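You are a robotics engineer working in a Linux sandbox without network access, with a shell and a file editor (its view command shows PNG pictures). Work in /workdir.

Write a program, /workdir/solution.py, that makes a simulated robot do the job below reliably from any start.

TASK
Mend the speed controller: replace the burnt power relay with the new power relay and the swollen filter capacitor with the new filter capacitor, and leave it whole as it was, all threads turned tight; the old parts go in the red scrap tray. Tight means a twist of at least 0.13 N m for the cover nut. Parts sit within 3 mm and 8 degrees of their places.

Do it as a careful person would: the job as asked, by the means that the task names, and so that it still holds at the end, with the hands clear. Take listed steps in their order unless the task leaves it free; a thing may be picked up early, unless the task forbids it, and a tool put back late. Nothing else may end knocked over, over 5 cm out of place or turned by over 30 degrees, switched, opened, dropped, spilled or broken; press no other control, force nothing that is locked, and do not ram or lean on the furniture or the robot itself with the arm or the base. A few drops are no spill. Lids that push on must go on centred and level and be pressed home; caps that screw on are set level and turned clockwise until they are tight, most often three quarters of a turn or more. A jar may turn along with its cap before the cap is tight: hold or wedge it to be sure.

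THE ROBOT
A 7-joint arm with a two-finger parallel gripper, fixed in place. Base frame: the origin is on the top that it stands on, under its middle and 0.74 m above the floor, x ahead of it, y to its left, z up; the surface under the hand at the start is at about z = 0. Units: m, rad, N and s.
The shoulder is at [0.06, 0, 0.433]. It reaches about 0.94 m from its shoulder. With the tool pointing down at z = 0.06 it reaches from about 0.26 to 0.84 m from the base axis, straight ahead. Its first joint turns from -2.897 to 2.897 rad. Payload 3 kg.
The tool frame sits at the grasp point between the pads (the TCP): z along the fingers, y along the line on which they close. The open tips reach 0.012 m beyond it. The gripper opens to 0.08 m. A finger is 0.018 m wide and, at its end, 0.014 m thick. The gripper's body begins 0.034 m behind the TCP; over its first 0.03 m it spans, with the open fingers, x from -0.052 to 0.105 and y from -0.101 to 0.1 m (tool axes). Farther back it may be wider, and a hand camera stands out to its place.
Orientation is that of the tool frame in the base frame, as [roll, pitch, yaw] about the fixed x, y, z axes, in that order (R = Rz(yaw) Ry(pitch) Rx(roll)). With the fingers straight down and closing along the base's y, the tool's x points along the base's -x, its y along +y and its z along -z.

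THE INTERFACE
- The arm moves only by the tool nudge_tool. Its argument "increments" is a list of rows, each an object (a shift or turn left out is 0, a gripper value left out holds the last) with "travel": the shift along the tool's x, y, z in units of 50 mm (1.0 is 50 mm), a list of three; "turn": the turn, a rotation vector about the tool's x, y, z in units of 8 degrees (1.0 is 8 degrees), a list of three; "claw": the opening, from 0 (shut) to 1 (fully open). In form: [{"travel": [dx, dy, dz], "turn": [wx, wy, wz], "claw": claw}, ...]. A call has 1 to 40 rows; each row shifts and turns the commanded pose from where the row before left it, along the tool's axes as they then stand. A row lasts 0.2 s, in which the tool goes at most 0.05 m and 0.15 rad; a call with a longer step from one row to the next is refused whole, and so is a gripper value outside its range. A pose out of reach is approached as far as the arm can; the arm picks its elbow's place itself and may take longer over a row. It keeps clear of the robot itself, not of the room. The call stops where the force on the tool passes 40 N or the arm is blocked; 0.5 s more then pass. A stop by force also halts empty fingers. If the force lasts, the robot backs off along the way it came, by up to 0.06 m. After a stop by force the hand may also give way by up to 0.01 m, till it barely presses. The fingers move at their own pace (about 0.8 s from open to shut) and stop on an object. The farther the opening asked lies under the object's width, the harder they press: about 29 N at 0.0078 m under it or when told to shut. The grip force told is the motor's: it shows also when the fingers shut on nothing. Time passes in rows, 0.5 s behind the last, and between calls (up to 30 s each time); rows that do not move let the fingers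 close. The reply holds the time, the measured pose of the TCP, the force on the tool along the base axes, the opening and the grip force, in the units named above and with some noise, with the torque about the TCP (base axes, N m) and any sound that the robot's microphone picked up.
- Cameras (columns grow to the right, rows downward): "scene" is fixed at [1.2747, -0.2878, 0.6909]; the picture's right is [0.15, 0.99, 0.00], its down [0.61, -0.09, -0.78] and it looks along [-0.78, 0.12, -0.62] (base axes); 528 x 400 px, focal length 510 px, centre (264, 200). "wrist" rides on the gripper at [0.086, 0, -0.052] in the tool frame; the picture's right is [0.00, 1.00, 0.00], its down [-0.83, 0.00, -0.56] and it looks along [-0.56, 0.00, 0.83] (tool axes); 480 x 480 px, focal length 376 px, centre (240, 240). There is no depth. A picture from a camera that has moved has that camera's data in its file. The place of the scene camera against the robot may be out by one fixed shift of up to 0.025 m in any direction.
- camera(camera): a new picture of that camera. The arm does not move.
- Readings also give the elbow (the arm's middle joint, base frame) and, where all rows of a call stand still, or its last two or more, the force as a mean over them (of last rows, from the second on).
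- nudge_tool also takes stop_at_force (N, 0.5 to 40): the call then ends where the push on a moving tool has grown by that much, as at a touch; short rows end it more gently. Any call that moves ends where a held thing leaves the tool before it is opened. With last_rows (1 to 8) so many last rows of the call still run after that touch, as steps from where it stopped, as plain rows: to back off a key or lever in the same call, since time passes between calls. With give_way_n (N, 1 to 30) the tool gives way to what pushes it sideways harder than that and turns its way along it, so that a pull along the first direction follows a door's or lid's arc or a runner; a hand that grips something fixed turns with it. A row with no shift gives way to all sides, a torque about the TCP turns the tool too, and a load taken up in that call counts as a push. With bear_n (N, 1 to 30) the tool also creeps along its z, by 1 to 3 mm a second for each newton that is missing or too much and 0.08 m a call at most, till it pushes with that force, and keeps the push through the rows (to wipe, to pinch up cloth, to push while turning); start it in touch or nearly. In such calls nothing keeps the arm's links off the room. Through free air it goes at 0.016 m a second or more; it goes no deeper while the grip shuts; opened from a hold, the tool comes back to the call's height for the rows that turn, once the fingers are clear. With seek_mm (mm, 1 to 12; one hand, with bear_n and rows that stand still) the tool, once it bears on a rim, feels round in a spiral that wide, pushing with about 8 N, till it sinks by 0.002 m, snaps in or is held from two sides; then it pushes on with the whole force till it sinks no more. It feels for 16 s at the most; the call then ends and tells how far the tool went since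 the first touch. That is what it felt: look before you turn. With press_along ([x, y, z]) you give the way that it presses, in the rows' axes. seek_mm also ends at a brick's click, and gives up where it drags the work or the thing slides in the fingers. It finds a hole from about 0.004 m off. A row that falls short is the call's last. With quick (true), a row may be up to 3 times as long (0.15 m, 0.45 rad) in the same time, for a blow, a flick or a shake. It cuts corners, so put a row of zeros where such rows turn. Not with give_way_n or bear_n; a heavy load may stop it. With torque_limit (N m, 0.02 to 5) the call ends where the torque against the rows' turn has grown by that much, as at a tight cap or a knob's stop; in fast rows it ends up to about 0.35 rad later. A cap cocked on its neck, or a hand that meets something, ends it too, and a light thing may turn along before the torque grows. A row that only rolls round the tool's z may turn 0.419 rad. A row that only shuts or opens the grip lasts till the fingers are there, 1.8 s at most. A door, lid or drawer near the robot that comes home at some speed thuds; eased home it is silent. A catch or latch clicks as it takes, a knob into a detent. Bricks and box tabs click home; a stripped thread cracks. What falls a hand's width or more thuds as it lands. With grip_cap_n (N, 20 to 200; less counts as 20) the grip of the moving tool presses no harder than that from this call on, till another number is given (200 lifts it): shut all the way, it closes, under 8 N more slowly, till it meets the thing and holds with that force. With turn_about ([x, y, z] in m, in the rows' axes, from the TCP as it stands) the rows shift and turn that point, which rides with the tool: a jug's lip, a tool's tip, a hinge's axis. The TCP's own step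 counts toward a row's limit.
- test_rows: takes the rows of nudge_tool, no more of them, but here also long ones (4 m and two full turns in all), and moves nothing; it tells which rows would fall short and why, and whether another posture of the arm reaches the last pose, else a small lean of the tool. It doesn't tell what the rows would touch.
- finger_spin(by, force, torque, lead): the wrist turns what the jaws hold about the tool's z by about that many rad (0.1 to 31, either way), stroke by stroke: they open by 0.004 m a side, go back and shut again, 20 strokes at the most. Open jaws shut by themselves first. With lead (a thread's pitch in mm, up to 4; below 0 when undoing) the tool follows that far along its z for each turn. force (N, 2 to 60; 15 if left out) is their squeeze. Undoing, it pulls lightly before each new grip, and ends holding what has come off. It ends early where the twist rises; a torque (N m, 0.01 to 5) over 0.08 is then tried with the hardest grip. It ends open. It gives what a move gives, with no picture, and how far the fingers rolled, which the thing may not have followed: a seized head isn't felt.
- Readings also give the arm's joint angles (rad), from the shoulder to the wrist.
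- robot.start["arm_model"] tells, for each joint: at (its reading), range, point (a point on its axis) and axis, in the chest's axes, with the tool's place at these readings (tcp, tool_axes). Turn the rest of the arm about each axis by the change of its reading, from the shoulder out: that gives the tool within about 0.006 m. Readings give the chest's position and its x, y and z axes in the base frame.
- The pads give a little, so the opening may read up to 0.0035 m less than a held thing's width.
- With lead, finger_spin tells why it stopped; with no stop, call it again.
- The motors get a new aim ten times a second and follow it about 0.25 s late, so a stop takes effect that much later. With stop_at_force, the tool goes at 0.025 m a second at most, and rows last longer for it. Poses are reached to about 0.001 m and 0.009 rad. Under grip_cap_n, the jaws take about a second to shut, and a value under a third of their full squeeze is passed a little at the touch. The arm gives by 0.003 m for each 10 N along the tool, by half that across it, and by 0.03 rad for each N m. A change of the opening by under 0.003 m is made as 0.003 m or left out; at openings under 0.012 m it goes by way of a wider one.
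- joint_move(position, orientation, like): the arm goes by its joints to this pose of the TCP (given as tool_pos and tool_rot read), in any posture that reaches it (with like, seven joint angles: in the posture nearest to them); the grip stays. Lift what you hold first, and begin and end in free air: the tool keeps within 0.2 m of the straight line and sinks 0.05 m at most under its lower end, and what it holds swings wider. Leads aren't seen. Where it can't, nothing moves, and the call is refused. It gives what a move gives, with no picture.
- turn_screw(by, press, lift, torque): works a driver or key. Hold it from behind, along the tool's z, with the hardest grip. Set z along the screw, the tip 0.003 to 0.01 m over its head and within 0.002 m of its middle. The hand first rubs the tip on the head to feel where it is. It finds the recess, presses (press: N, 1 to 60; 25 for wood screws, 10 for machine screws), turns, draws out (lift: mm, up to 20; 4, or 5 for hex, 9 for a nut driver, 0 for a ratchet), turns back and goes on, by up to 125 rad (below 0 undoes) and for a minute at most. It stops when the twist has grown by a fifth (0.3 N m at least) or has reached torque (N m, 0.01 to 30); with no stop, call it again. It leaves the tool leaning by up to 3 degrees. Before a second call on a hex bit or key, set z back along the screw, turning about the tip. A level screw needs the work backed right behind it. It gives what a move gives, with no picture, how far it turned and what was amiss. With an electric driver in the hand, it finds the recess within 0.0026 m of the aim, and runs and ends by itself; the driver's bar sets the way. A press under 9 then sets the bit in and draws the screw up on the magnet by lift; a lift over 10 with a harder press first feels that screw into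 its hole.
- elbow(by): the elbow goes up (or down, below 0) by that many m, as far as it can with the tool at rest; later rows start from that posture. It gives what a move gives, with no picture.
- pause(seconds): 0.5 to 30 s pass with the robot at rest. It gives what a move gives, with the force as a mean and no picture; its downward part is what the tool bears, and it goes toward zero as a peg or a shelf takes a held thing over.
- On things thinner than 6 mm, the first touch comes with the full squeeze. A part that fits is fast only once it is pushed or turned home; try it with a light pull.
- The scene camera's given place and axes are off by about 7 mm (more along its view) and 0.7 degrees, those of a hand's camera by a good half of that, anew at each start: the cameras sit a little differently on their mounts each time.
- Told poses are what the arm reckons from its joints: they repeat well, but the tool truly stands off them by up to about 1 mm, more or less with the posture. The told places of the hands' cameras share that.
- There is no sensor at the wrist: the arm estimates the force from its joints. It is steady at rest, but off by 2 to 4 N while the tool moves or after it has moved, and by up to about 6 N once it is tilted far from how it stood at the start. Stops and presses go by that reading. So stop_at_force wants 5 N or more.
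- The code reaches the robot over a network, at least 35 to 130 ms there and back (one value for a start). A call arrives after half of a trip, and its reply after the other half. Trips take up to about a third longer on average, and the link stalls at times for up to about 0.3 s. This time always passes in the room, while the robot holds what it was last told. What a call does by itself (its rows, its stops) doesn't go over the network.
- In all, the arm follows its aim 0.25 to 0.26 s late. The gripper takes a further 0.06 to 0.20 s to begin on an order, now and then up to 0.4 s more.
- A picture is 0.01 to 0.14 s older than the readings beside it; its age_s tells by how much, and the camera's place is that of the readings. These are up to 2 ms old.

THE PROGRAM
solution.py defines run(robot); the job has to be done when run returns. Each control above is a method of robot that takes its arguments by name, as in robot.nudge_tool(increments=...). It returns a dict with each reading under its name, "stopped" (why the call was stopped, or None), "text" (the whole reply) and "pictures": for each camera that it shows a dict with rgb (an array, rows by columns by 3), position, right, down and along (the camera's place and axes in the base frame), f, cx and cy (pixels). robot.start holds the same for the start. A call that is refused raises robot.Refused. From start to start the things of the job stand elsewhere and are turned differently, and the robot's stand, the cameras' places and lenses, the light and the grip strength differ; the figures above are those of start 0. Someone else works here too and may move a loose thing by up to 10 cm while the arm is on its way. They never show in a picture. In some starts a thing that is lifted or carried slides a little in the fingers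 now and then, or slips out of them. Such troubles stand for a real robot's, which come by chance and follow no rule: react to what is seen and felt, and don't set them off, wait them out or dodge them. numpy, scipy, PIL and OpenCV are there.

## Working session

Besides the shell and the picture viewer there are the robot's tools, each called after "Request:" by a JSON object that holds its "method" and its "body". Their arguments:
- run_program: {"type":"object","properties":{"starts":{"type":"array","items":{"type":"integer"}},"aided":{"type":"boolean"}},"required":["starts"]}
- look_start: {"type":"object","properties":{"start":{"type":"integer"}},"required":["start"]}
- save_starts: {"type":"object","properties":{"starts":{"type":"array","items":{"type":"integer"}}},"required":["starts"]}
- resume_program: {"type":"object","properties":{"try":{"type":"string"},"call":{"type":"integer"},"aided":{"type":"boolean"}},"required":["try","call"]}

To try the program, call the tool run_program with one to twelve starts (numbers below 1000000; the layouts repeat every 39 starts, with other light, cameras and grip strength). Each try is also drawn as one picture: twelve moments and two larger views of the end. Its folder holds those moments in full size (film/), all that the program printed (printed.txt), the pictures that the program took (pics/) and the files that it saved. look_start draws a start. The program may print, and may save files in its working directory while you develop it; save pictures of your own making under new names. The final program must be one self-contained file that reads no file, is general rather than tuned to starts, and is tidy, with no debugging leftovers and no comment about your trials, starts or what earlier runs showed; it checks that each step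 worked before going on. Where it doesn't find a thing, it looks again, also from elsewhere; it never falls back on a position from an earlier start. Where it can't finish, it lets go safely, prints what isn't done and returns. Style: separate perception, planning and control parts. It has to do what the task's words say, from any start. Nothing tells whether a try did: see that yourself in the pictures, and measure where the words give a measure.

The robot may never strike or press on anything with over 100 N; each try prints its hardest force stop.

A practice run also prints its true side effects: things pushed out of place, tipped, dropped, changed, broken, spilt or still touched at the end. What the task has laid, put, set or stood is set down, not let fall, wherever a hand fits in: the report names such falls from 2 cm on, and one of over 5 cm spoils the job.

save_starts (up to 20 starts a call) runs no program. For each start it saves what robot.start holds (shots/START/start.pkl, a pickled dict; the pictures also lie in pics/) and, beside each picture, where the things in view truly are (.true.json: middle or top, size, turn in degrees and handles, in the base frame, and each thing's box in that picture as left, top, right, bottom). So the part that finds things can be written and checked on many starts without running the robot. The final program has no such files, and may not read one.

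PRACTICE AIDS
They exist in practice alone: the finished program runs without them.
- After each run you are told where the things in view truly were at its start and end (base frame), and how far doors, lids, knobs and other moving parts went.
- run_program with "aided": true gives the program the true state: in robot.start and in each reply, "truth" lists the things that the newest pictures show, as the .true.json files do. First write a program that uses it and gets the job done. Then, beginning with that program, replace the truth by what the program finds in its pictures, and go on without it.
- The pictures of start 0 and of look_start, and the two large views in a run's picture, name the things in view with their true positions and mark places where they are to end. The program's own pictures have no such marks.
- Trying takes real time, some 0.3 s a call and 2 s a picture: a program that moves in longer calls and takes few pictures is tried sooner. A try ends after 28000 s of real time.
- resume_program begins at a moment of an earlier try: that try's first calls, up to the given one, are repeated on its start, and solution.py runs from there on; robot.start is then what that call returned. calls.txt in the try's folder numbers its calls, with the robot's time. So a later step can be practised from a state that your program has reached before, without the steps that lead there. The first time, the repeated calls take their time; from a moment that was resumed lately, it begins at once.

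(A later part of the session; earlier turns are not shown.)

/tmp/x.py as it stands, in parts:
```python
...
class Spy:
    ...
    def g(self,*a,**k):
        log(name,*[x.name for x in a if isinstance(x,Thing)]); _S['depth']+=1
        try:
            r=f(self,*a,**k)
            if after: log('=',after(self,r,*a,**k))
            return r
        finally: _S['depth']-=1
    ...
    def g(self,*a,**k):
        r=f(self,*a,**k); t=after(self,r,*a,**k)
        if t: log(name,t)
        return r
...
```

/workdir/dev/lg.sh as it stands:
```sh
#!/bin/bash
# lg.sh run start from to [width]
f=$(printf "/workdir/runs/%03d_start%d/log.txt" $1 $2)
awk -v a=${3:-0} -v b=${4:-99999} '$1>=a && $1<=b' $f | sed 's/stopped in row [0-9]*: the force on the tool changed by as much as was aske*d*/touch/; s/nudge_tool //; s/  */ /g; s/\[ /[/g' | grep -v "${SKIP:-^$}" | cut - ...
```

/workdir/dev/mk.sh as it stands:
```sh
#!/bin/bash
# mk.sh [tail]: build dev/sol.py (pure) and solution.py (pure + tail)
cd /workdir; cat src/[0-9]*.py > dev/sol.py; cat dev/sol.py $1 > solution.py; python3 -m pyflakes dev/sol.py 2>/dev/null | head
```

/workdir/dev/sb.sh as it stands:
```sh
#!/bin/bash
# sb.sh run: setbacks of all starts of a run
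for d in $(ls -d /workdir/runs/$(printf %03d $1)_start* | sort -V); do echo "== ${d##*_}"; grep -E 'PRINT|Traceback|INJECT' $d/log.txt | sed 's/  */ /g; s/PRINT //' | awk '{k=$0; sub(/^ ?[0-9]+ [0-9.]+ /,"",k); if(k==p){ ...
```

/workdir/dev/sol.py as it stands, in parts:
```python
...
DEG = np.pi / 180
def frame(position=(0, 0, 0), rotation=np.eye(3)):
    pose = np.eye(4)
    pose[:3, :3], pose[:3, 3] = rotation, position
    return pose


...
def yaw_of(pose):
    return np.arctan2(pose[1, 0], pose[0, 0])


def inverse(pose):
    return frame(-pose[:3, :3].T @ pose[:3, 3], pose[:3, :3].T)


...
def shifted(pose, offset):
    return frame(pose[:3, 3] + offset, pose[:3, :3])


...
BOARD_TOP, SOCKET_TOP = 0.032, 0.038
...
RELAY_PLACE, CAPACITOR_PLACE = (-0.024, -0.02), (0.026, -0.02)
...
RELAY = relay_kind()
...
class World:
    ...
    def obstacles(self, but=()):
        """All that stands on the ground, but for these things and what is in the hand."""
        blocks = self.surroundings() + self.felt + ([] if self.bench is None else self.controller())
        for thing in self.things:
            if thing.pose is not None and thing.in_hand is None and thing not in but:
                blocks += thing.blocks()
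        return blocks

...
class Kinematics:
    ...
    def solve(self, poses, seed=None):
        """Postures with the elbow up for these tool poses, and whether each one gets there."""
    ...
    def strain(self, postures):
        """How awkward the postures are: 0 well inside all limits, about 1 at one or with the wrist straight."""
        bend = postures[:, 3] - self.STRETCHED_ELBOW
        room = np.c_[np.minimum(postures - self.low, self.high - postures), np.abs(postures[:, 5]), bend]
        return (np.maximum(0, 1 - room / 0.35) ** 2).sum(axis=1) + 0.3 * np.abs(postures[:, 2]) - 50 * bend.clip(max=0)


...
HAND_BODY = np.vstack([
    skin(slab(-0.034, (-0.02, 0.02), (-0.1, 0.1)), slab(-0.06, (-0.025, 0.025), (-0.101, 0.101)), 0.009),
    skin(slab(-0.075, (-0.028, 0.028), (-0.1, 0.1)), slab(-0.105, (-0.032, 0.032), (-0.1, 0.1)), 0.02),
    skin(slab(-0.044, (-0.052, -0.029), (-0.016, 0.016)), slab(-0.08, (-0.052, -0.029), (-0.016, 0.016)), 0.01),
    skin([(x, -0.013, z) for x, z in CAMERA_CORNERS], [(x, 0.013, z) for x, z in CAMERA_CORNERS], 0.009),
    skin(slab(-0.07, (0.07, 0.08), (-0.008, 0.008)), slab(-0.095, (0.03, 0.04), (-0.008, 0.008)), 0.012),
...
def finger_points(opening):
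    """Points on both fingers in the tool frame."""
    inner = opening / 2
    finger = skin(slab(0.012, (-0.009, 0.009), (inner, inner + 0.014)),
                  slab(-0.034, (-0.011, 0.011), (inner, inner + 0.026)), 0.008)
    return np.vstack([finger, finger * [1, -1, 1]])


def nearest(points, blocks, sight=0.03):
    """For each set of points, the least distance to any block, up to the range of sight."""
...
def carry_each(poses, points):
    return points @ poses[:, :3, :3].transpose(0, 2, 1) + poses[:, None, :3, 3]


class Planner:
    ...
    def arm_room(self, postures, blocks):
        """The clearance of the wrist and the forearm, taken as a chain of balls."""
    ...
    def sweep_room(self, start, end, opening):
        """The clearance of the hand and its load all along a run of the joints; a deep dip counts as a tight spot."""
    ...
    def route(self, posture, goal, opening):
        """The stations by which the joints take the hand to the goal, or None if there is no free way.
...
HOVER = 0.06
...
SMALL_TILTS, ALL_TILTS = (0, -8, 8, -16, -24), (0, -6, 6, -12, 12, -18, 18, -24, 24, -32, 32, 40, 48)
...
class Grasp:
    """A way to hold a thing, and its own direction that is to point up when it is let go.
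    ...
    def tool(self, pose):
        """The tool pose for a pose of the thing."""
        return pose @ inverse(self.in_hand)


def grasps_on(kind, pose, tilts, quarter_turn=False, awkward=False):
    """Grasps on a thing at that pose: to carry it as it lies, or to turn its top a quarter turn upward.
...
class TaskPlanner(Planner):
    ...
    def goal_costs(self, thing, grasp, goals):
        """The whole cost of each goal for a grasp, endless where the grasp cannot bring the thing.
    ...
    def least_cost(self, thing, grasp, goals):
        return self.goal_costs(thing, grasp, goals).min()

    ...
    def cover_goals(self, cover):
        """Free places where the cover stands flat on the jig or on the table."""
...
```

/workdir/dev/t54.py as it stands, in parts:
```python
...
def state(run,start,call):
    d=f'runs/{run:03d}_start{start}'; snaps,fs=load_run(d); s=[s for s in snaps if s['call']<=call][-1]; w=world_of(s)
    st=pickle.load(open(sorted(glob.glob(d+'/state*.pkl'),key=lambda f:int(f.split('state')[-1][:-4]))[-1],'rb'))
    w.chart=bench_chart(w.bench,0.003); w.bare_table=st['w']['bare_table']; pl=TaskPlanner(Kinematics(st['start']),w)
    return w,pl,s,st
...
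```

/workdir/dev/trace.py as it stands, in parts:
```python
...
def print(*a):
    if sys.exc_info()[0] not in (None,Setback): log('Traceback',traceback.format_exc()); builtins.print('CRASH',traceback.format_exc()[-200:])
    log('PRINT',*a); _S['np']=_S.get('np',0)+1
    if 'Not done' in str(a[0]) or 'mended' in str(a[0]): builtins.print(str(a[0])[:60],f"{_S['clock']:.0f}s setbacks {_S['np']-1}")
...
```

View /workdir/tmp/board_047.png

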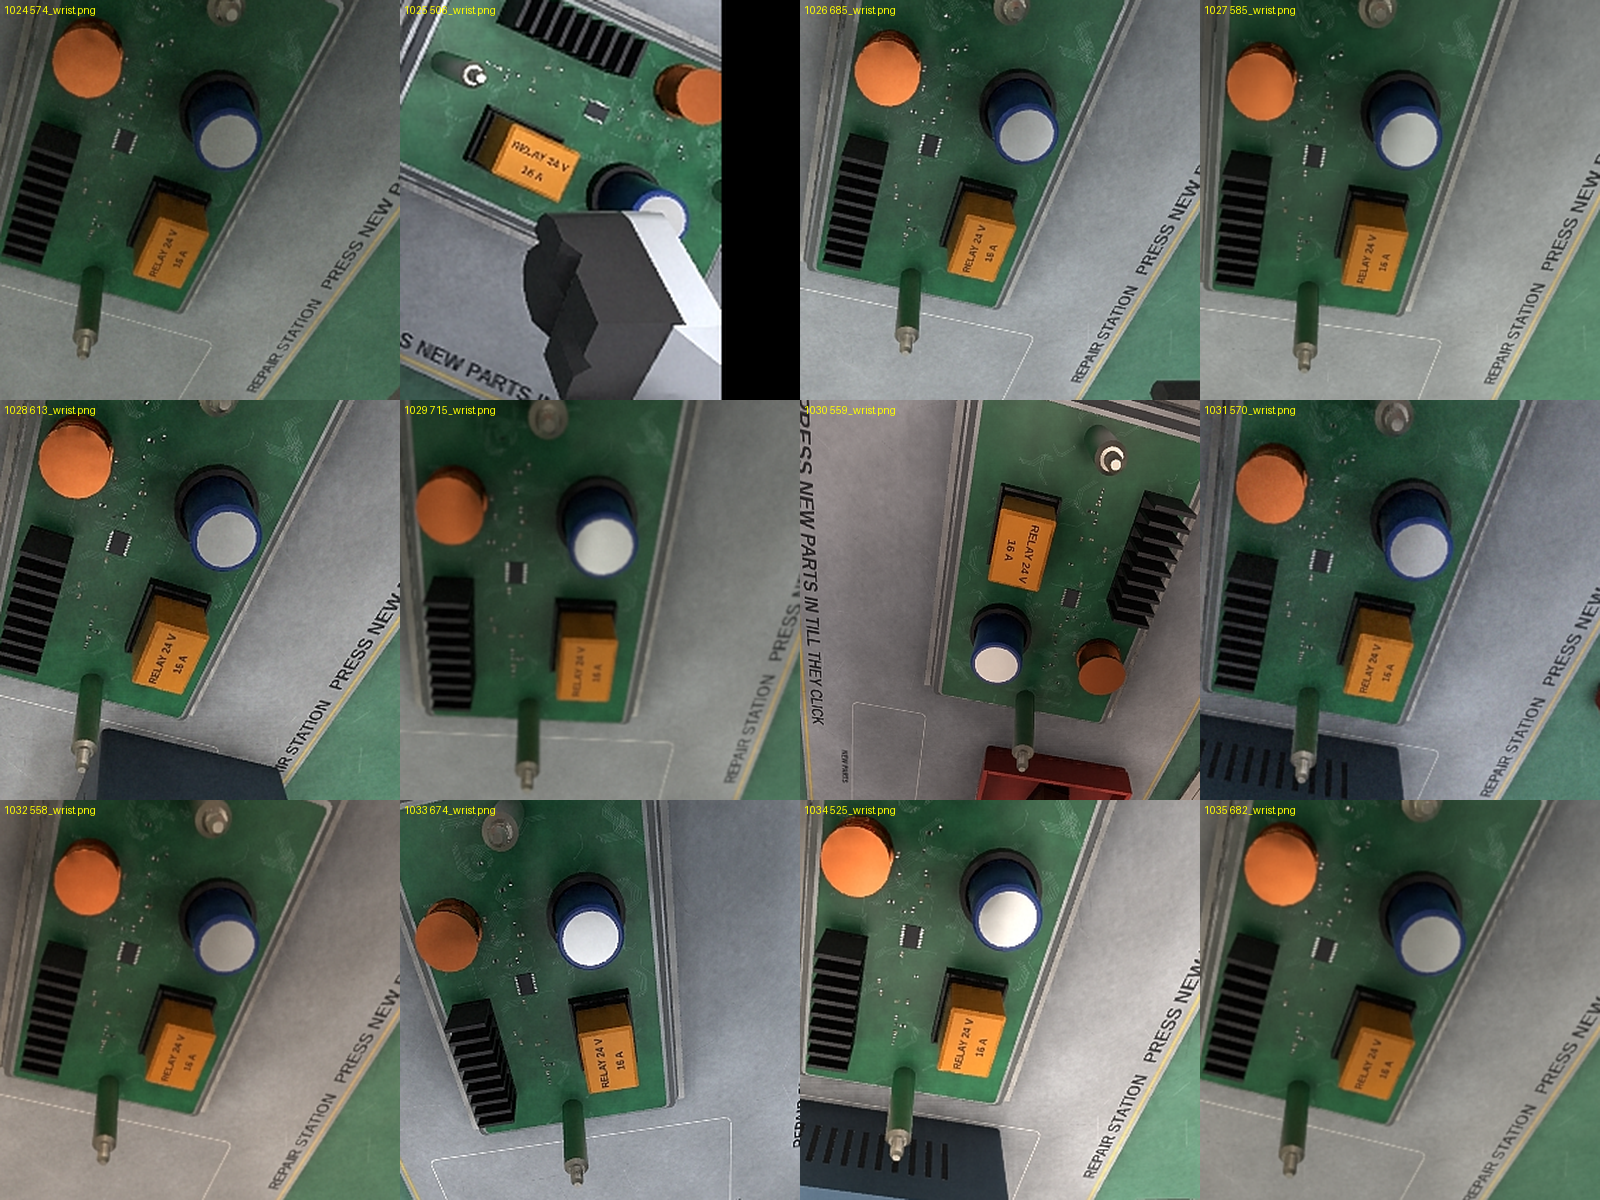

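View /workdir/tmp/ends_047.png

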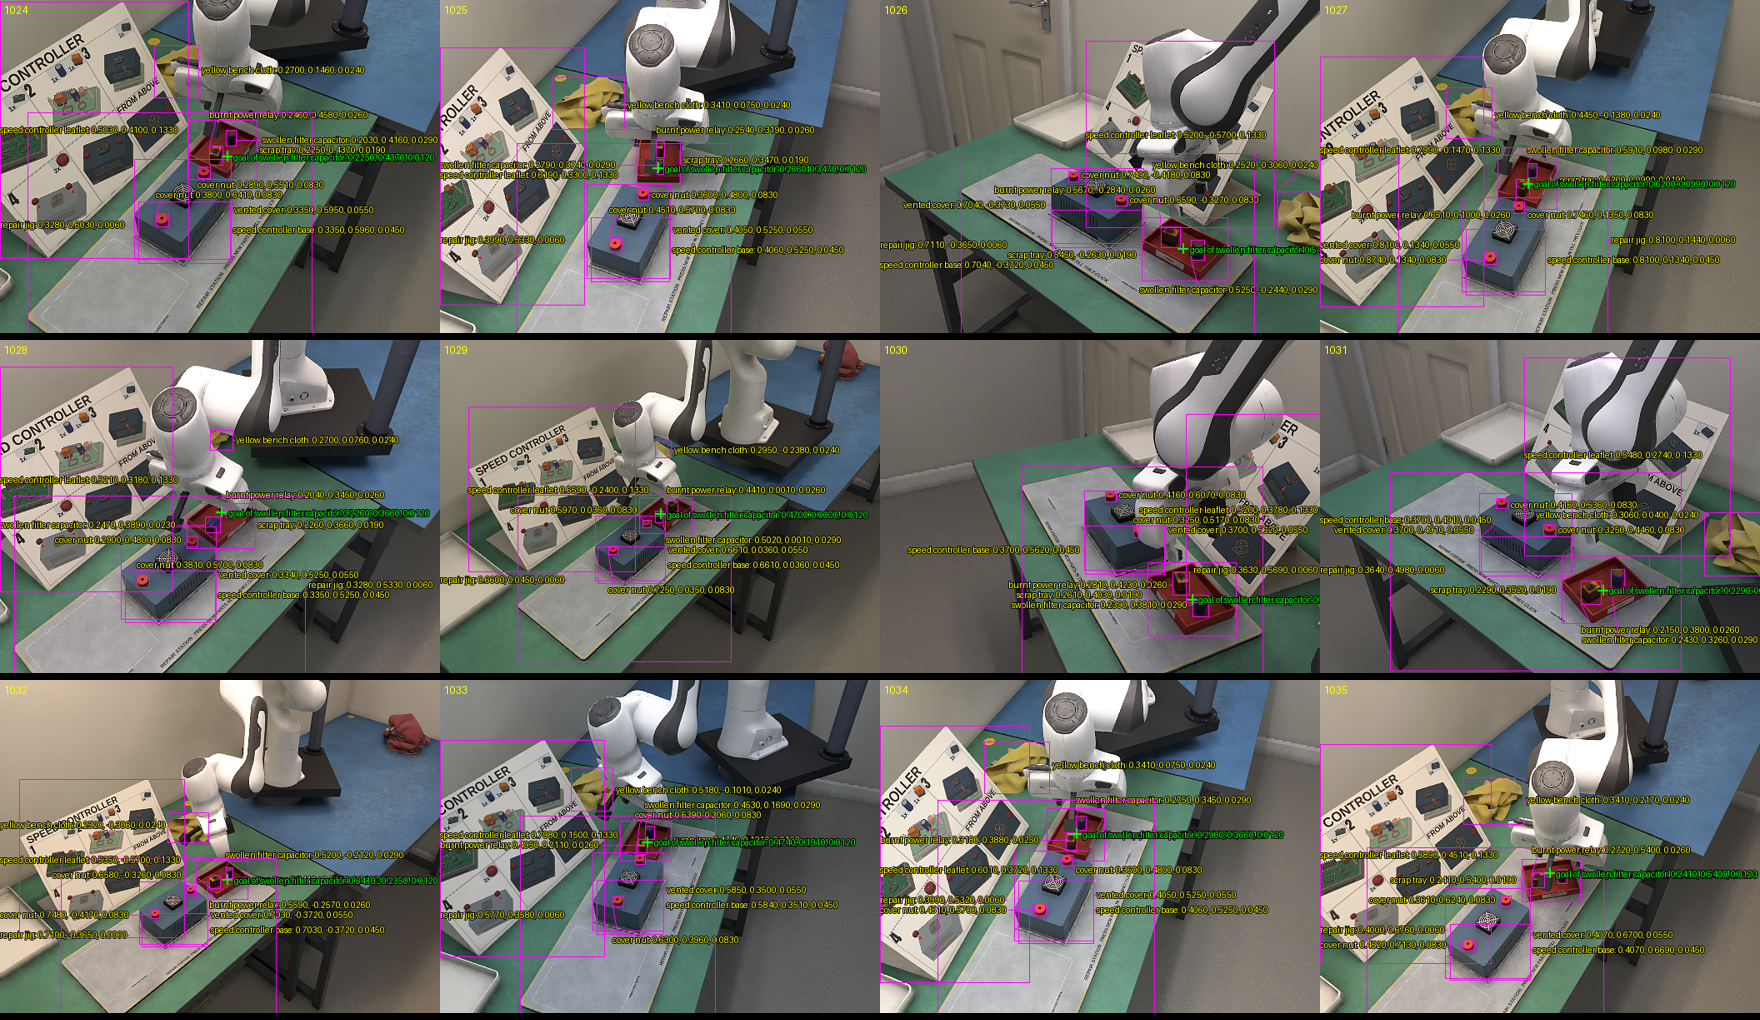

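```bash
cd /workdir && dev/mk.sh dev/trace.py
```

```text
(no output)
```

Request:
{"method": "run_program", "body": {"starts": [1027,1029,1030,1035], "aided": true}}

```text
start 1027: the program ran to its end; ended at 1565 s after 925 calls; force stops 0; side effects: none; picture: runs/048_start1027/film.png
truly, at the start (base frame, m): vented cover middle [0.81, 0.135, 0.055], turned 180.0 degrees; cover nut middle [0.874, 0.135, 0.083], turned -180.0 degrees; cover nut middle [0.746, 0.135, 0.083], turned -180.0 degrees; new power relay middle [0.654, 0.188, 0.018], turned 175.0 degrees; new filter capacitor middle [0.605, 0.211, 0.023], turned 180.0 degrees; red scrap tray top [0.62, 0.1, 0.012], turned 0.0 degrees; scrap tray middle [0.62, 0.1, 0.019], turned 180.0 degrees
truly, at the end (base frame, m): vented cover middle [0.809, 0.134, 0.055], turned 180.0 degrees; cover nut middle [0.874, 0.134, 0.083], turned 163.0 degrees; cover nut middle [0.746, 0.134, 0.083], turned 12.0 degrees; burnt power relay middle [0.65, 0.1, 0.026], turned 0.0 degrees; swollen filter capacitor middle [0.592, 0.099, 0.029], turned -30.0 degrees; red scrap tray top [0.62, 0.099, 0.012], turned 0.0 degrees; scrap tray middle [0.62, 0.099, 0.019], turned 180.0 degrees; speed controller base middle [0.81, 0.134, 0.045], turned 180.0 degrees; repair jig middle [0.81, 0.144, 0.006], turned 180.0 degrees; speed controller leaflet middle [0.799, -0.147, 0.133], turned 174.0 degrees; yellow bench cloth middle [0.445, -0.138, 0.024], its own corners [[0.473, -0.202, 0.002], [0.385, -0.207, 0.021], [0.371, -0.079, 0.014], [0.556, -0.203, 0.001]], 17% lying open
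The controller is mended. 1564s setbacks 1

start 1029: the program ran to its end; ended at 832 s after 492 calls; force stops 0; side effects: none; picture: runs/048_start1029/film.png
truly, at the start (base frame, m): vented cover middle [0.66, 0.035, 0.055], turned 180.0 degrees; cover nut middle [0.724, 0.035, 0.083], turned -180.0 degrees; cover nut middle [0.596, 0.035, 0.083], turned -180.0 degrees; new power relay middle [0.792, 0.069, 0.018], turned 81.0 degrees; new filter capacitor middle [0.477, 0.137, 0.019], turned -99.0 degrees; red scrap tray top [0.47, 0.0, 0.012], turned 0.0 degrees; scrap tray middle [0.47, 0.0, 0.019], turned 180.0 degrees; speed controller base middle [0.66, 0.035, 0.045], turned 180.0 degrees; repair jig middle [0.66, 0.045, 0.006], turned 180.0 degrees
truly, at the end (base frame, m): vented cover middle [0.661, 0.036, 0.055], turned -180.0 degrees; cover nut middle [0.83, -0.044, 0.015], turned 115.0 degrees; cover nut middle [0.39, 0.136, 0.015], turned 176.0 degrees; new power relay middle [0.792, 0.069, 0.018], turned 81.0 degrees; new filter capacitor middle [0.477, 0.135, 0.019], turned -91.0 degrees; red scrap tray top [0.47, 0.0, 0.012], turned 0.0 degrees; speed controller base middle [0.66, 0.036, 0.045], turned -180.0 degrees; repair jig middle [0.66, 0.045, 0.006], turned -180.0 degrees; scrap tray middle [0.47, 0.0, 0.019], turned -180.0 degrees; speed controller leaflet middle [0.659, -0.24, 0.133], turned 180.0 degrees
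Not done: take off the cover; scrap the burnt relay; fit the 832s setbacks 10

start 1030: the program ran to its end; ended at 1309 s after 848 calls; force stops 0; side effects: none; picture: runs/048_start1030/film.png
truly, at the start (base frame, m): vented cover middle [0.371, 0.562, 0.055], turned -135.0 degrees; cover nut middle [0.416, 0.607, 0.083], turned -135.0 degrees; cover nut middle [0.326, 0.517, 0.083], turned -135.0 degrees; new power relay middle [0.243, 0.498, 0.018], turned -177.0 degrees; new filter capacitor middle [0.159, 0.497, 0.019], turned -47.0 degrees; red scrap tray top [0.262, 0.403, 0.012], turned 45.0 degrees; scrap tray middle [0.262, 0.403, 0.019], turned -135.0 degrees; speed controller base middle [0.371, 0.562, 0.045], turned -135.0 degrees; repair jig middle [0.364, 0.569, 0.006], turned -135.0 degrees; speed controller leaflet middle [0.52, 0.378, 0.133], turned -137.0 degrees; yellow bench cloth middle [0.306, 0.111, 0.024], its own corners [[0.371, 0.085, 0.002], [0.313, 0.02, 0.021], [0.212, 0.101, 0.014], [0.43, 0.144, 0.001]], 17% lying open
truly, at the end (base frame, m): vented cover middle [0.37, 0.562, 0.055], turned -135.0 degrees; cover nut middle [0.416, 0.606, 0.083], turned -134.0 degrees; cover nut middle [0.325, 0.516, 0.083], turned 105.0 degrees; burnt power relay middle [0.282, 0.424, 0.026], turned 29.0 degrees; swollen filter capacitor middle [0.239, 0.381, 0.029], turned 180.0 degrees; red scrap tray top [0.261, 0.403, 0.012], turned 45.0 degrees; scrap tray middle [0.261, 0.403, 0.019], turned -135.0 degrees; speed controller base middle [0.37, 0.561, 0.045], turned -135.0 degrees; repair jig middle [0.363, 0.569, 0.006], turned -135.0 degrees; speed controller leaflet middle [0.52, 0.378, 0.133], turned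 -137.0 degrees; yellow bench cloth middle [0.306, 0.111, 0.024], its own corners [[0.371, 0.085, 0.002], [0.313, 0.02, 0.021], [0.212, 0.101, 0.014], [0.43, 0.144, 0.001]], 17% lying open
The controller is mended. 1309s setbacks 0

start 1035: the program ran to its end; ended at 1628 s after 984 calls; force stops 1, the hardest at 40 N; side effects: none; picture: runs/048_start1035/film.png
truly, at the start (base frame, m): vented cover middle [0.407, 0.668, 0.055], turned -135.0 degrees; cover nut middle [0.452, 0.713, 0.083], turned -135.0 degrees; cover nut middle [0.361, 0.623, 0.083], turned -135.0 degrees; new power relay middle [0.455, 0.574, 0.018], turned 70.0 degrees; new filter capacitor middle [0.147, 0.689, 0.011], turned 105.0 degrees; red scrap tray top [0.241, 0.54, 0.012], turned -1.0 degrees; scrap tray middle [0.241, 0.54, 0.019], turned 179.0 degrees
truly, at the end (base frame, m): vented cover middle [0.407, 0.669, 0.055], turned -136.0 degrees; cover nut middle [0.452, 0.714, 0.083], turned -110.0 degrees; cover nut middle [0.361, 0.624, 0.083], turned 93.0 degrees; burnt power relay middle [0.272, 0.54, 0.026], turned 0.0 degrees; swollen filter capacitor middle [0.213, 0.541, 0.029], turned -60.0 degrees; red scrap tray top [0.241, 0.54, 0.012], turned -1.0 degrees; scrap tray middle [0.241, 0.54, 0.019], turned 179.0 degrees; speed controller base middle [0.407, 0.669, 0.045], turned -135.0 degrees; repair jig middle [0.4, 0.676, 0.006], turned -135.0 degrees; speed controller leaflet middle [0.589, 0.451, 0.133], turned -138.0 degrees; yellow bench cloth middle [0.341, 0.217, 0.024], its own corners [[0.407, 0.191, 0.002], [0.348, 0.126, 0.021], [0.248, 0.207, 0.014], [0.466, 0.25, 0.001]], 17% lying open
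The controller is mended. 1628s setbacks 1
```

```bash
cd /workdir && dev/mk.sh; dev/sb.sh 48
```

```text
== start1027
382 fit the new relay: the new relay has slid in the fingers
== start1029
175 take off the cover: the hand gets to no place for the cover x10
492 Not done: take off the cover; scrap the burnt relay; fit the
== start1030
== start1035
374 fit the new relay: the hand gets to no place for the new relay
```

```bash
cd /workdir && dev/lg.sh 48 1029 150 215 420; echo; dev/lg.sh 48 1027 350 420 230; echo; dev/lg.sh 48 1035 345 420 230; grep -n "40 N\|force on the tool passed\|! " runs/048_start1035/log.txt | grep -v "changed by as much" | cut -c1-220
```

```text
 150 303.2 measure_load [-0.8 0.4 8.1] pitch-1.2 m0.81 second nut [-169.7 79.7 49.3] up1 yaw180 err[0.2 -0.1 -0.7] t1
 152 307.3 ! touch F [0.7, -0.5, -0.9] z 0.0219 o 0.0207
 152 307.3 lower left -0.8 off[0.4 0.1] F[0.7, -0.5, -0.9]
 153 308.5 release [-169.7 79. 21.8] up179 yaw-73
 154 310.1 STEP take off the cover
 164 320.4 take_stock scrap tray [189.8 35.2 19. ] up0 yaw-0 err[0.8 0.4 -0. ] t0 | first nut [269.9 -99.9 14.5] up0 yaw-120 err[0.7 -0.4 -0.5] t0 | second nut [-170.3 79.8 14.5] up0 yaw180 err[0.8 -0.2 -0.5] t0 | new relay [-131.9 -33.8 18. ] up90 yaw-99 err[0.5 0.4 0. ] t90 | new capacitor [182.7 -102. 19. ] up90 yaw89 err[0.8 2.7 -0. ] t90
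 164 320.4 pick cover
 168 331.2 recheck cover [0.2 -0.5 48. ] up0 yaw0 err[0.3 0.1 0. ] t0 m0.98
 171 336.5 lower left -0.5 off[-0. -0.2] F[-0.6, -0.4, 0.6]
 172 337.9 grip o0.0397 f44.3 tilt-8 askew0 planned[5.1 -0.2 42.3]
 175 341.8 measure_load [2.5 0.6 41.9] pitch-6.2 m0.62 cover [2.6 -0.2 119.3] up2 yaw0 err[-1.8 -0.2 0.3] t0
 175 341.8 put_down
 175 341.8 PRINT take off the cover: the hand gets to no place for the cover
 175 341.8 let_go
 179 344.8 measure_load [2.3 0.5 42. ] pitch-6.1 m0.62 cover [2.8 -0.2 119.3] up2 yaw0 err[-2. -0.2 0.3] t0
 179 344.8 put_down
 179 344.8 PRINT take off the cover: the hand gets to no place for the cover
 179 344.8 let_go
 183 350.0 measure_load [2.2 0.5 42.1] pitch-5.9 m0.62 cover [2.9 -0.2 119.2] up2 yaw0 err[-2.1 -0.2 0.2] t0
 183 350.0 put_down
 184 356.3 ! touch F [-1.2, -1.4, -1.0] z 0.0969 o 0.0397
 185 357.4 ! touch F [0.0, -0.2, -2.7] z 0.0969 o 0.0395
 185 357.4 lower left 96.9 off[0.6 -0.3] F[0.0, -0.2, -2.7]
 186 358.6 release [-1.2 -0.2 97. ] up172 yaw-180
 197 371.6 take_stock cover [2.5 0.3 54.9] up2 yaw-0 err[-2.7 -0.7 6.9] t0 | scrap tray [189.8 35.2 19. ] up0 yaw-0 err[0.8 0.4 -0. ] t0 | first nut [269.9 -99.9 14.5] up0 yaw-120 err[0.7 -0.4 -0.5] t0 | second nut [-170.3 79.8 14.5] up0 yaw180 err[0.8 -0.2 -0.5] t0 | new relay [-131.9 -33.8 18. ] up90 yaw-99 err[0.5 0.4 0. ] t90 | new capacitor [182.7 -102. 19. ] up90 yaw89 err[0.8 2.7 -0. ] t90
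 197 371.6 inspect cover
 206 387.0 = cover [-0.5 -0.8 48.4] up0 yaw0 err[0.1 0.4 0.4] t0
 206 387.0 pick cover
 210 394.5 recheck cover [-0.9 -0.9 48.4] up0 yaw0 err[0.4 0.5 0.4] t0 m0.96
 213 399.8 lower left -0.1 off[0.5 0.2] F[0.1, 0.0, -0.9]
 214 401.7 grip o0.0397 f43.9 tilt-8 askew0 planned[4.4 0.1 42.8]

 354 657.2 take_stock cover [360.1 80.1 28. ] up0 yaw90 err[0.5 -1.9 0. ] t0 | scrap tray [189.8 33.7 19. ] up0 yaw-0 err[1.5 -0.8 -0. ] t0 | first nut [269.5 -100. 14.5] up0 yaw90 err[0.3 0.6 -0.5] t0 | second nut [350. -110.5 6.
 354 657.2 inspect new relay
 363 671.2 = new relay [120.5 -101.2 22. ] up0 yaw-120 err[1.3 -0.6 -0. ] t0
 363 671.2 worn False
 363 671.2 lettering 0.047
 363 671.2 pick new relay
 367 681.0 recheck new relay [121.2 -101.3 22. ] up0 yaw-121 err[0.5 -0.5 -0. ] t0 m1.0
 370 686.0 lower left 0.1 off[0.1 0.5] F[0.2, -1.5, 0.7]
 371 687.4 grip o0.0274 f41.5 tilt-8 askew0 planned[0.3 -0.6 9.7]
 374 689.9 measure_load [0.1 -0.8 10.3] pitch-6.4 m0.93 new relay [121.2 -100.8 56.2] up2 yaw-120 err[0.5 -0.9 -0.8] t0
 380 697.2 measure_fixture [-23.8 -18.8 31.5] up0 yaw-0 moved [-0.2 -1.2 -0.5] m0.72
 382 698.1 measure_load [-0.2 -0.8 10.5] pitch-5.8 m0.93 new relay [-24. -20.7 106.2] up1 yaw0 err[1.1 0.6 -0.8] t2
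 382 698.1 PRINT fit the new relay: the new relay has slid in the fingers
 382 698.1 let_go
 386 701.3 measure_load [-0.4 -0.8 10.6] pitch-5.7 m0.93 new relay [-24.1 -20.6 149.7] up1 yaw0 err[1.2 0.5 -1.3] t2
 386 701.3 put_down
 389 706.3 measure_load [-0.4 -0.8 10.6] pitch-6.3 m0.90 new relay [119.6 -100.2 57.4] up1 yaw90 err[0.1 0.4 -0.6] t2
 391 710.0 ! touch F [0.3, -0.5, 2.0] z 0.032 o 0.0274
 391 710.0 lower left -0.6 off[1. 0.] F[0.3, -0.5, 2.0]
 392 711.2 release [117.6 -99.1 32. ] up174 yaw179
 393 712.6 plug_in new relay
 393 712.6 take_upright new relay
 403 723.7 take_stock cover [360.1 80.1 28. ] up0 yaw90 err[0.5 -1.9 0. ] t0 | scrap tray [189.8 33.7 19. ] up0 yaw-0 err[1.5 -0.8 -0. ] t0 | first nut [269.5 -100. 14.5] up0 yaw90 err[0.3 0.6 -0.5] t0 | second nut [350. -110.5 6.
 403 723.7 inspect new relay
 412 738.3 = new relay [117. -98.5 22. ] up0 yaw-90 err[1.7 -1.2 -0. ] t0
 412 738.3 worn False
 412 738.3 lettering -0.0477
 412 738.3 pick new relay
 416 745.9 recheck new relay [116.9 -97.8 22. ] up0 yaw89 err[1.8 -1.9 -0. ] t0 m1.0
 419 750.9 lower left -0.1 off[0.5 0.1] F[0.1, -0.8, 1.5]
 420 752.2 grip o0.0194 f42.1 tilt-8 askew0 planned[0.4 0.5 9.2]

 354 639.8 take_stock cover [370.2 -89.4 28. ] up0 yaw-90 err[-0.8 0.7 -0. ] t0 | scrap tray [207.7 -26.2 19. ] up0 yaw134 err[0.7 0.2 -0. ] t0 | first nut [150.2 70.1 14.5] up0 yaw45 err[0.5 -1.1 -0.5] t0 | second nut [269.6 60. 
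 354 639.8 inspect new relay
 363 654.2 = new relay [119.1 -102.6 22. ] up0 yaw-165 err[0.2 0.9 -0. ] t0
 363 654.2 worn False
 363 654.2 lettering 0.0365
 363 654.2 pick new relay
 367 660.5 recheck new relay [119.2 -101.9 22. ] up0 yaw-166 err[0.6 0.4 -0. ] t0 m0.99
 370 665.5 lower left -0.4 off[-0.1 0.6] F[-2.3, 1.4, 2.0]
 371 666.9 grip o0.0273 f44.9 tilt8 askew0 planned[-0. 0.6 9.2]
 374 669.5 measure_load [0.6 0.5 9.4] pitch7.5 m0.94 new relay [119.2 -100.6 56.8] up0 yaw-166 err[0.5 -0.5 -0.2] t1
 374 669.5 PRINT fit the new relay: the hand gets to no place for the new relay
 374 669.5 let_go
 378 673.5 measure_load [0.6 0.5 9.3] pitch7.7 m0.93 new relay [119.4 -101. 131.5] up0 yaw-166 err[1.1 -0.4 -0.5] t1
 378 673.5 put_down
 381 679.1 measure_load [0.6 0.5 9.3] pitch8.2 m0.89 new relay [120. -100.1 56.9] up1 yaw75 err[-0.7 0.5 -0.1] t1
 383 682.7 ! touch F [-1.8, 0.0, 1.0] z 0.0313 o 0.0273
 383 682.7 lower left 0.1 off[-0.3 -0.4] F[-1.8, 0.0, 1.0]
 384 684.0 release [118.9 -99. 31.2] up172 yaw-15
 385 685.3 plug_in new relay
 385 685.3 take_upright new relay
 395 697.3 take_stock cover [370.2 -89.4 28. ] up0 yaw-90 err[-0.8 0.7 -0. ] t0 | scrap tray [207.7 -26.2 19. ] up0 yaw134 err[0.7 0.2 -0. ] t0 | first nut [150.2 70.1 14.5] up0 yaw45 err[0.5 -1.1 -0.5] t0 | second nut [269.6 60. 
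 395 697.3 inspect new relay
 404 711.8 = new relay [118.9 -99.5 22. ] up0 yaw-105 err[0.5 0.8 -0. ] t0
 404 711.8 worn False
 404 711.8 lettering -0.0343
 404 711.8 pick new relay
 408 716.7 recheck new relay [118.4 -99.6 22. ] up0 yaw75 err[0.8 1.3 -0. ] t0 m0.95
 411 721.7 lower left 0.1 off[0.2 0.3] F[-1.7, -0.7, 2.3]
 412 722.9 grip o0.0273 f45.0 tilt-8 askew0 planned[0.2 0.1 9.5]
 415 725.4 measure_load [-0.4 0.5 9.7] pitch-6.3 m0.88 new relay [119.2 -98.7 56.1] up2 yaw75 err[0.9 0.1 0.1] t0
97: 255  485.9     ! nudge_tool  pop  F [-2.1, -0.1, -1.2] z 0.0901 o 0.0194
200: 483  810.4     ! nudge_tool  pop  F [-1.2, 0.9, -1.4] z 0.092 o 0.0205
275: 690 1106.7     ! nudge_tool stopped in row 5: the force on the tool passed its limit at 40 N (the    F [-0.6, 0.5, -0.1] z 0.0973 o 0.0205
```

```bash
cd /workdir && dev/lg.sh 48 1035 675 700 230; cat > dev/t63.py <<'EOF'
from t54 import *
np.set_printoptions(precision=3,suppress=True,linewidth=220)
def parts(pl,w,t,tools,opening):
    q,good=pl.kinematics.solve(tools); above=tools.copy(); above[:,2,3]+=HOVER; g2=pl.kinematics.solve(above,q)[1]
    ground,blocks=w.ground(),w.obstacles([t]); fingers=carry_each(tools,finger_points(opening))
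    return np.c_[good,g2,nearest(carry_each(tools,HAND_BODY),ground+blocks),nearest(fingers,blocks)+0.002,nearest(fingers,ground),pl.arm_room(q,ground+blocks),pl.kinematics.strain(q),q[:,3],q[:,2],q[:,6]]
if __name__=='__main__':
    w,pl,s,st=state(48,1029,175); t=w.cover; g=Grasp(t.in_hand,0.04,Z)
    G=pl.cover_goals(t); c=pl.goal_costs(t,g,G); print(len(G),np.sort(c)[:30])
    ex=np.array([x[1] for x in G]); o=np.argsort(ex)[:16]
    P=parts(pl,w,t,np.array([g.tool(G[i][0]) for i in o]),0.048)
    for i,p in zip(o,P): l=inverse(w.bench)@G[i][0]; print(l[:3,3],round(yaw_of(l)/DEG),round(ex[i],2),p)
    for i in np.argsort(c)[:6]:
        l=inverse(w.bench)@G[i][0]; print(l[:3,3],round(yaw_of(l)/DEG),c[i],pl.route(s['q'],shifted(g.tool(G[i][0]),0.035*Z),0.04) is not None)
    print(s['q'],pl.sweep_room(s['q'],s['q'],0.04)[0])
    for run,start,call in ((48,1027,382),(48,1035,374)):
        w,pl,s,st=state(run,start,call); t=w.new_relay; g=Grasp(t.in_hand,0.028,Z); seat=w.bench@frame((*RELAY_PLACE,BOARD_TOP+0.014))
        print(parts(pl,w,t,g.tool(seat)[None],0.036),pl.least_cost(t,g,[(seat,0)]),pl.route(s['q'],shifted(g.tool(seat),HOVER*Z),0.028) is not None)
        for gg in grasps_on(RELAY,seat,SMALL_TILTS): print(gg.width,round(gg.cost,2),parts(pl,w,t,gg.tool(seat)[None],gg.width+0.008)[0])
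EOF
OMP_NUM_THREADS=1 python3 dev/t63.py
```

```text
 676 1087.4 measure_load [0.2 0.5 8.6] pitch-1.0 m0.79 first nut [149.6 68.5 48.7] up1 yaw135 err[0.1 0.7 -0.3] t0
 683 1098.4 measure_fixture [63.9 -0.1 81.2] up0 yaw0 moved [0. 0.2 -1.8] m1.0
 685 1099.4 measure_load [-0.1 0.5 8.8] pitch-0.9 m0.89 first nut [64.2 -0.3 147.6] up0 yaw-88 err[0.6 -0.2 -0.4] t1
 688 1104.2 lower left -0.2 off[-0.1 0.1] F[-0.2, 1.1, 1.2]
 690 1106.7 ! stopped in row 5: the force on the tool passed its limit at 40 N (the F [-0.6, 0.5, -0.1] z 0.0973 o 0.0205
 690 1106.7 lower left 0.5 off[-0.5 -0.6] F[-0.6, 0.5, -0.1]
 692 1110.7 tighten first nut
 695 1119.5 stroke -3.6 off[-0.7 -0.1 -0.2] F[-4.1, -0.4, 1.3] o0.0205
 698 1127.4 stroke -3.6 off[-0.6 -0. -0.5] F[-3.0, 1.1, 1.5] o0.0208
50 [15.959    inf    inf    inf    inf    inf    inf    inf    inf    inf    inf    inf    inf    inf    inf    inf    inf    inf    inf    inf    inf    inf    inf    inf    inf    inf    inf    inf    inf    inf]
[0.36  0.02  0.028] -90 4.0 [ 0.     0.     0.03   0.032  0.03  -0.005  1.601  2.957  0.049 -1.48 ]
[0.36  0.02  0.028] 90 4.0 [ 0.     0.     0.03   0.032  0.03  -0.01   1.429  2.957 -0.037  1.578]
[0.36  0.03  0.028] -90 4.0 [ 0.     0.     0.03   0.032  0.03  -0.006  1.558  2.957  0.049 -1.519]
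[0.36  0.03  0.028] 90 4.0 [ 0.     0.     0.03   0.032  0.03  -0.008  1.475  2.957 -0.041  1.547]
[0.36  0.04  0.028] -90 4.07 [ 0.     0.     0.03   0.032  0.03  -0.007  1.512  2.957  0.05  -1.557]
[0.36  0.04  0.028] 90 4.07 [ 0.     0.     0.03   0.032  0.03  -0.006  1.519  2.957 -0.045  1.515]
[0.36  0.08  0.028] -90 4.22 [ 0.     0.     0.03   0.032  0.03  -0.016  1.319  2.957  0.06  -1.704]
[0.36  0.08  0.028] 90 4.22 [ 0.     0.     0.03   0.032  0.03  -0.003  1.661  2.957 -0.051  1.367]
[0.38  0.01  0.028] -90 4.36 [ 0.     0.     0.02   0.032  0.03  -0.005  1.943  2.957  0.038 -1.466]
[0.38  0.01  0.028] 90 4.36 [ 0.     0.     0.021  0.032  0.03  -0.014  1.594  2.957 -0.016  1.649]
[0.38  0.06  0.028] -70 4.5 [ 0.     0.     0.022  0.032  0.03  -0.01   1.307  2.957  0.04  -1.995]
[0.38  0.06  0.028] 110 4.5 [ 0.     0.     0.018  0.032  0.03  -0.008  2.017  2.957 -0.055  1.166]
[0.38  0.07  0.028] -70 4.81 [ 0.     0.     0.022  0.032  0.03  -0.012  1.271  2.957  0.042 -2.037]
[0.38  0.07  0.028] 110 4.81 [ 0.     0.     0.018  0.032  0.03  -0.008  2.017  2.957 -0.056  1.123]
[0.37  0.08  0.028] -90 4.96 [ 0.     0.     0.03   0.032  0.03  -0.017  1.403  2.957  0.048 -1.723]
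[0.37  0.08  0.028] 90 4.96 [ 0.     0.     0.03   0.032  0.03  -0.004  1.81   2.957 -0.045  1.375]
[ 0.37  -0.11   0.028] 70 15.959361697592556 True
[0.39  0.1   0.028] 0 inf False
[ 0.39  -0.03   0.028] 0 inf False
[0.39  0.1   0.028] 180 inf False
[ 0.39  -0.06   0.028] 0 inf False
[ 0.39  -0.06   0.028] 180 inf False
[ 0.038  0.625  0.023  1.888 -0.005  0.768 -3.081] 0.008255409561427951
[[ 1.     1.     0.005  0.002  0.03   0.03   8.173  0.607  0.003 -1.457]] 10.104326699871429 True
0.028 0.0 [ 0.     1.     0.006  0.005  0.03   0.03  15.29   0.5   -0.001 -1.38 ]
0.028 0.67 [ 1.     1.     0.003  0.002  0.03   0.03  10.875  0.565  0.005 -1.484]
0.028 0.67 [ 0.     1.     0.009  0.005  0.03   0.03  15.479  0.5   -0.083 -1.308]
0.028 1.33 [ 1.     1.     0.002 -0.001  0.03   0.03   5.912  0.643  0.006 -1.605]
0.028 2.0 [ 1.     1.     0.001 -0.003  0.03   0.03   6.052  0.641  0.009 -1.718]
0.028 0.0 [ 0.     1.     0.006  0.005  0.03   0.03  15.398  0.5   -0.005  1.761]
0.028 0.67 [ 0.     1.     0.009  0.005  0.03   0.03  15.757  0.5   -0.101  1.831]
0.028 0.67 [ 1.     1.     0.003  0.002  0.03   0.03  10.875  0.565  0.005  1.658]
0.028 1.33 [ 0.     0.     0.013  0.005  0.03   0.03  16.187  0.5   -0.219  1.887]
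0.028 2.0 [ 0.     0.     0.017  0.005  0.03   0.03  16.424  0.5   -0.335  1.934]
0.02 0.0 [ 0.     1.     0.016  0.008  0.03   0.03  15.29   0.5   -0.001 -2.95 ]
0.02 0.67 [ 0.     0.     0.01   0.007  0.03   0.015 15.658  0.5    0.019 -2.96 ]
0.02 0.67 [ 1.     1.     0.023  0.007  0.03   0.03   0.12   0.951 -0.001 -2.919]
0.02 1.33 [ 0.     0.     0.005  0.006  0.03  -0.043 15.663  0.5    0.037 -2.963]
0.02 2.0 [ 0.     0.     0.001  0.005  0.03   0.03  18.216  0.5   -1.88  -3.568]
0.02 0.0 [ 0.     1.     0.016  0.008  0.03   0.03  15.29   0.5   -0.001  0.191]
0.02 0.67 [ 1.     1.     0.012  0.007  0.03   0.03   0.12   0.951 -0.001  0.223]
0.02 0.67 [ 0.     0.     0.01   0.007  0.03   0.015 15.658  0.5    0.019  0.181]
0.02 1.33 [ 1.     1.     0.007  0.006  0.03   0.03   0.002  1.146 -0.007  0.284]
0.02 2.0 [ 1.     1.     0.005  0.005  0.03   0.03   0.088  1.262 -0.038  0.388]
[[ 1.     1.     0.003  0.002  0.03   0.03   0.602  0.836 -0.017  1.764]] inf True
0.028 0.0 [ 1.     1.     0.006  0.005  0.03   0.03   3.179  0.688  0.    -1.25 ]
0.028 0.67 [ 1.     1.     0.003  0.002  0.03   0.03   0.536  0.825  0.002 -1.375]
0.028 0.67 [ 0.     1.     0.009  0.005  0.03   0.03  15.358  0.5   -0.059 -1.178]
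0.028 1.33 [ 1.     1.     0.002 -0.001  0.03   0.03   0.276  0.892  0.005 -1.522]
0.028 2.0 [ 1.     1.     0.001 -0.003  0.03   0.03   0.198  0.92   0.008 -1.675]
0.028 0.0 [ 1.     1.     0.006  0.005  0.03   0.03   3.66   0.686 -0.089  1.862]
0.028 0.67 [ 0.     1.     0.009  0.005  0.03   0.03  16.151  0.5   -0.115  1.954]
0.028 0.67 [ 1.     1.     0.003  0.002  0.03   0.03   0.648  0.825 -0.013  1.76 ]
0.028 1.33 [ 0.     0.     0.013  0.005  0.03   0.03  16.719  0.5   -0.223  1.997]
0.028 2.0 [ 0.     0.     0.017  0.005  0.03   0.03  16.751  0.5   -0.329  1.997]
0.02 0.0 [ 1.     1.     0.016  0.008  0.03   0.03   3.151  0.688  0.    -2.821]
0.02 0.67 [ 0.     0.     0.01   0.007  0.03   0.026 15.663  0.5    0.036 -2.839]
0.02 0.67 [ 1.     1.     0.023  0.007  0.03   0.03   0.019  1.023 -0.002 -2.767]
0.02 1.33 [ 0.     0.     0.005  0.006  0.03  -0.015 15.672  0.5    0.067 -2.848]
0.02 2.0 [ 0.     0.     0.001  0.005  0.03   0.03  18.181  0.5   -1.761 -3.568]
0.02 0.0 [1.    1.    0.016 0.008 0.03  0.03  3.216 0.687 0.    0.32 ]
0.02 0.67 [ 1.     1.     0.012  0.007  0.03   0.03   0.019  1.022 -0.002  0.375]
0.02 0.67 [ 0.     0.     0.01   0.007  0.03   0.026 15.663  0.5    0.036  0.303]
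0.02 1.33 [ 1.     1.     0.007  0.006  0.03   0.03   0.004  1.192 -0.012  0.477]
0.02 2.0 [ 1.     1.     0.005  0.005  0.03   0.03   0.074  1.294 -0.059  0.643]
```

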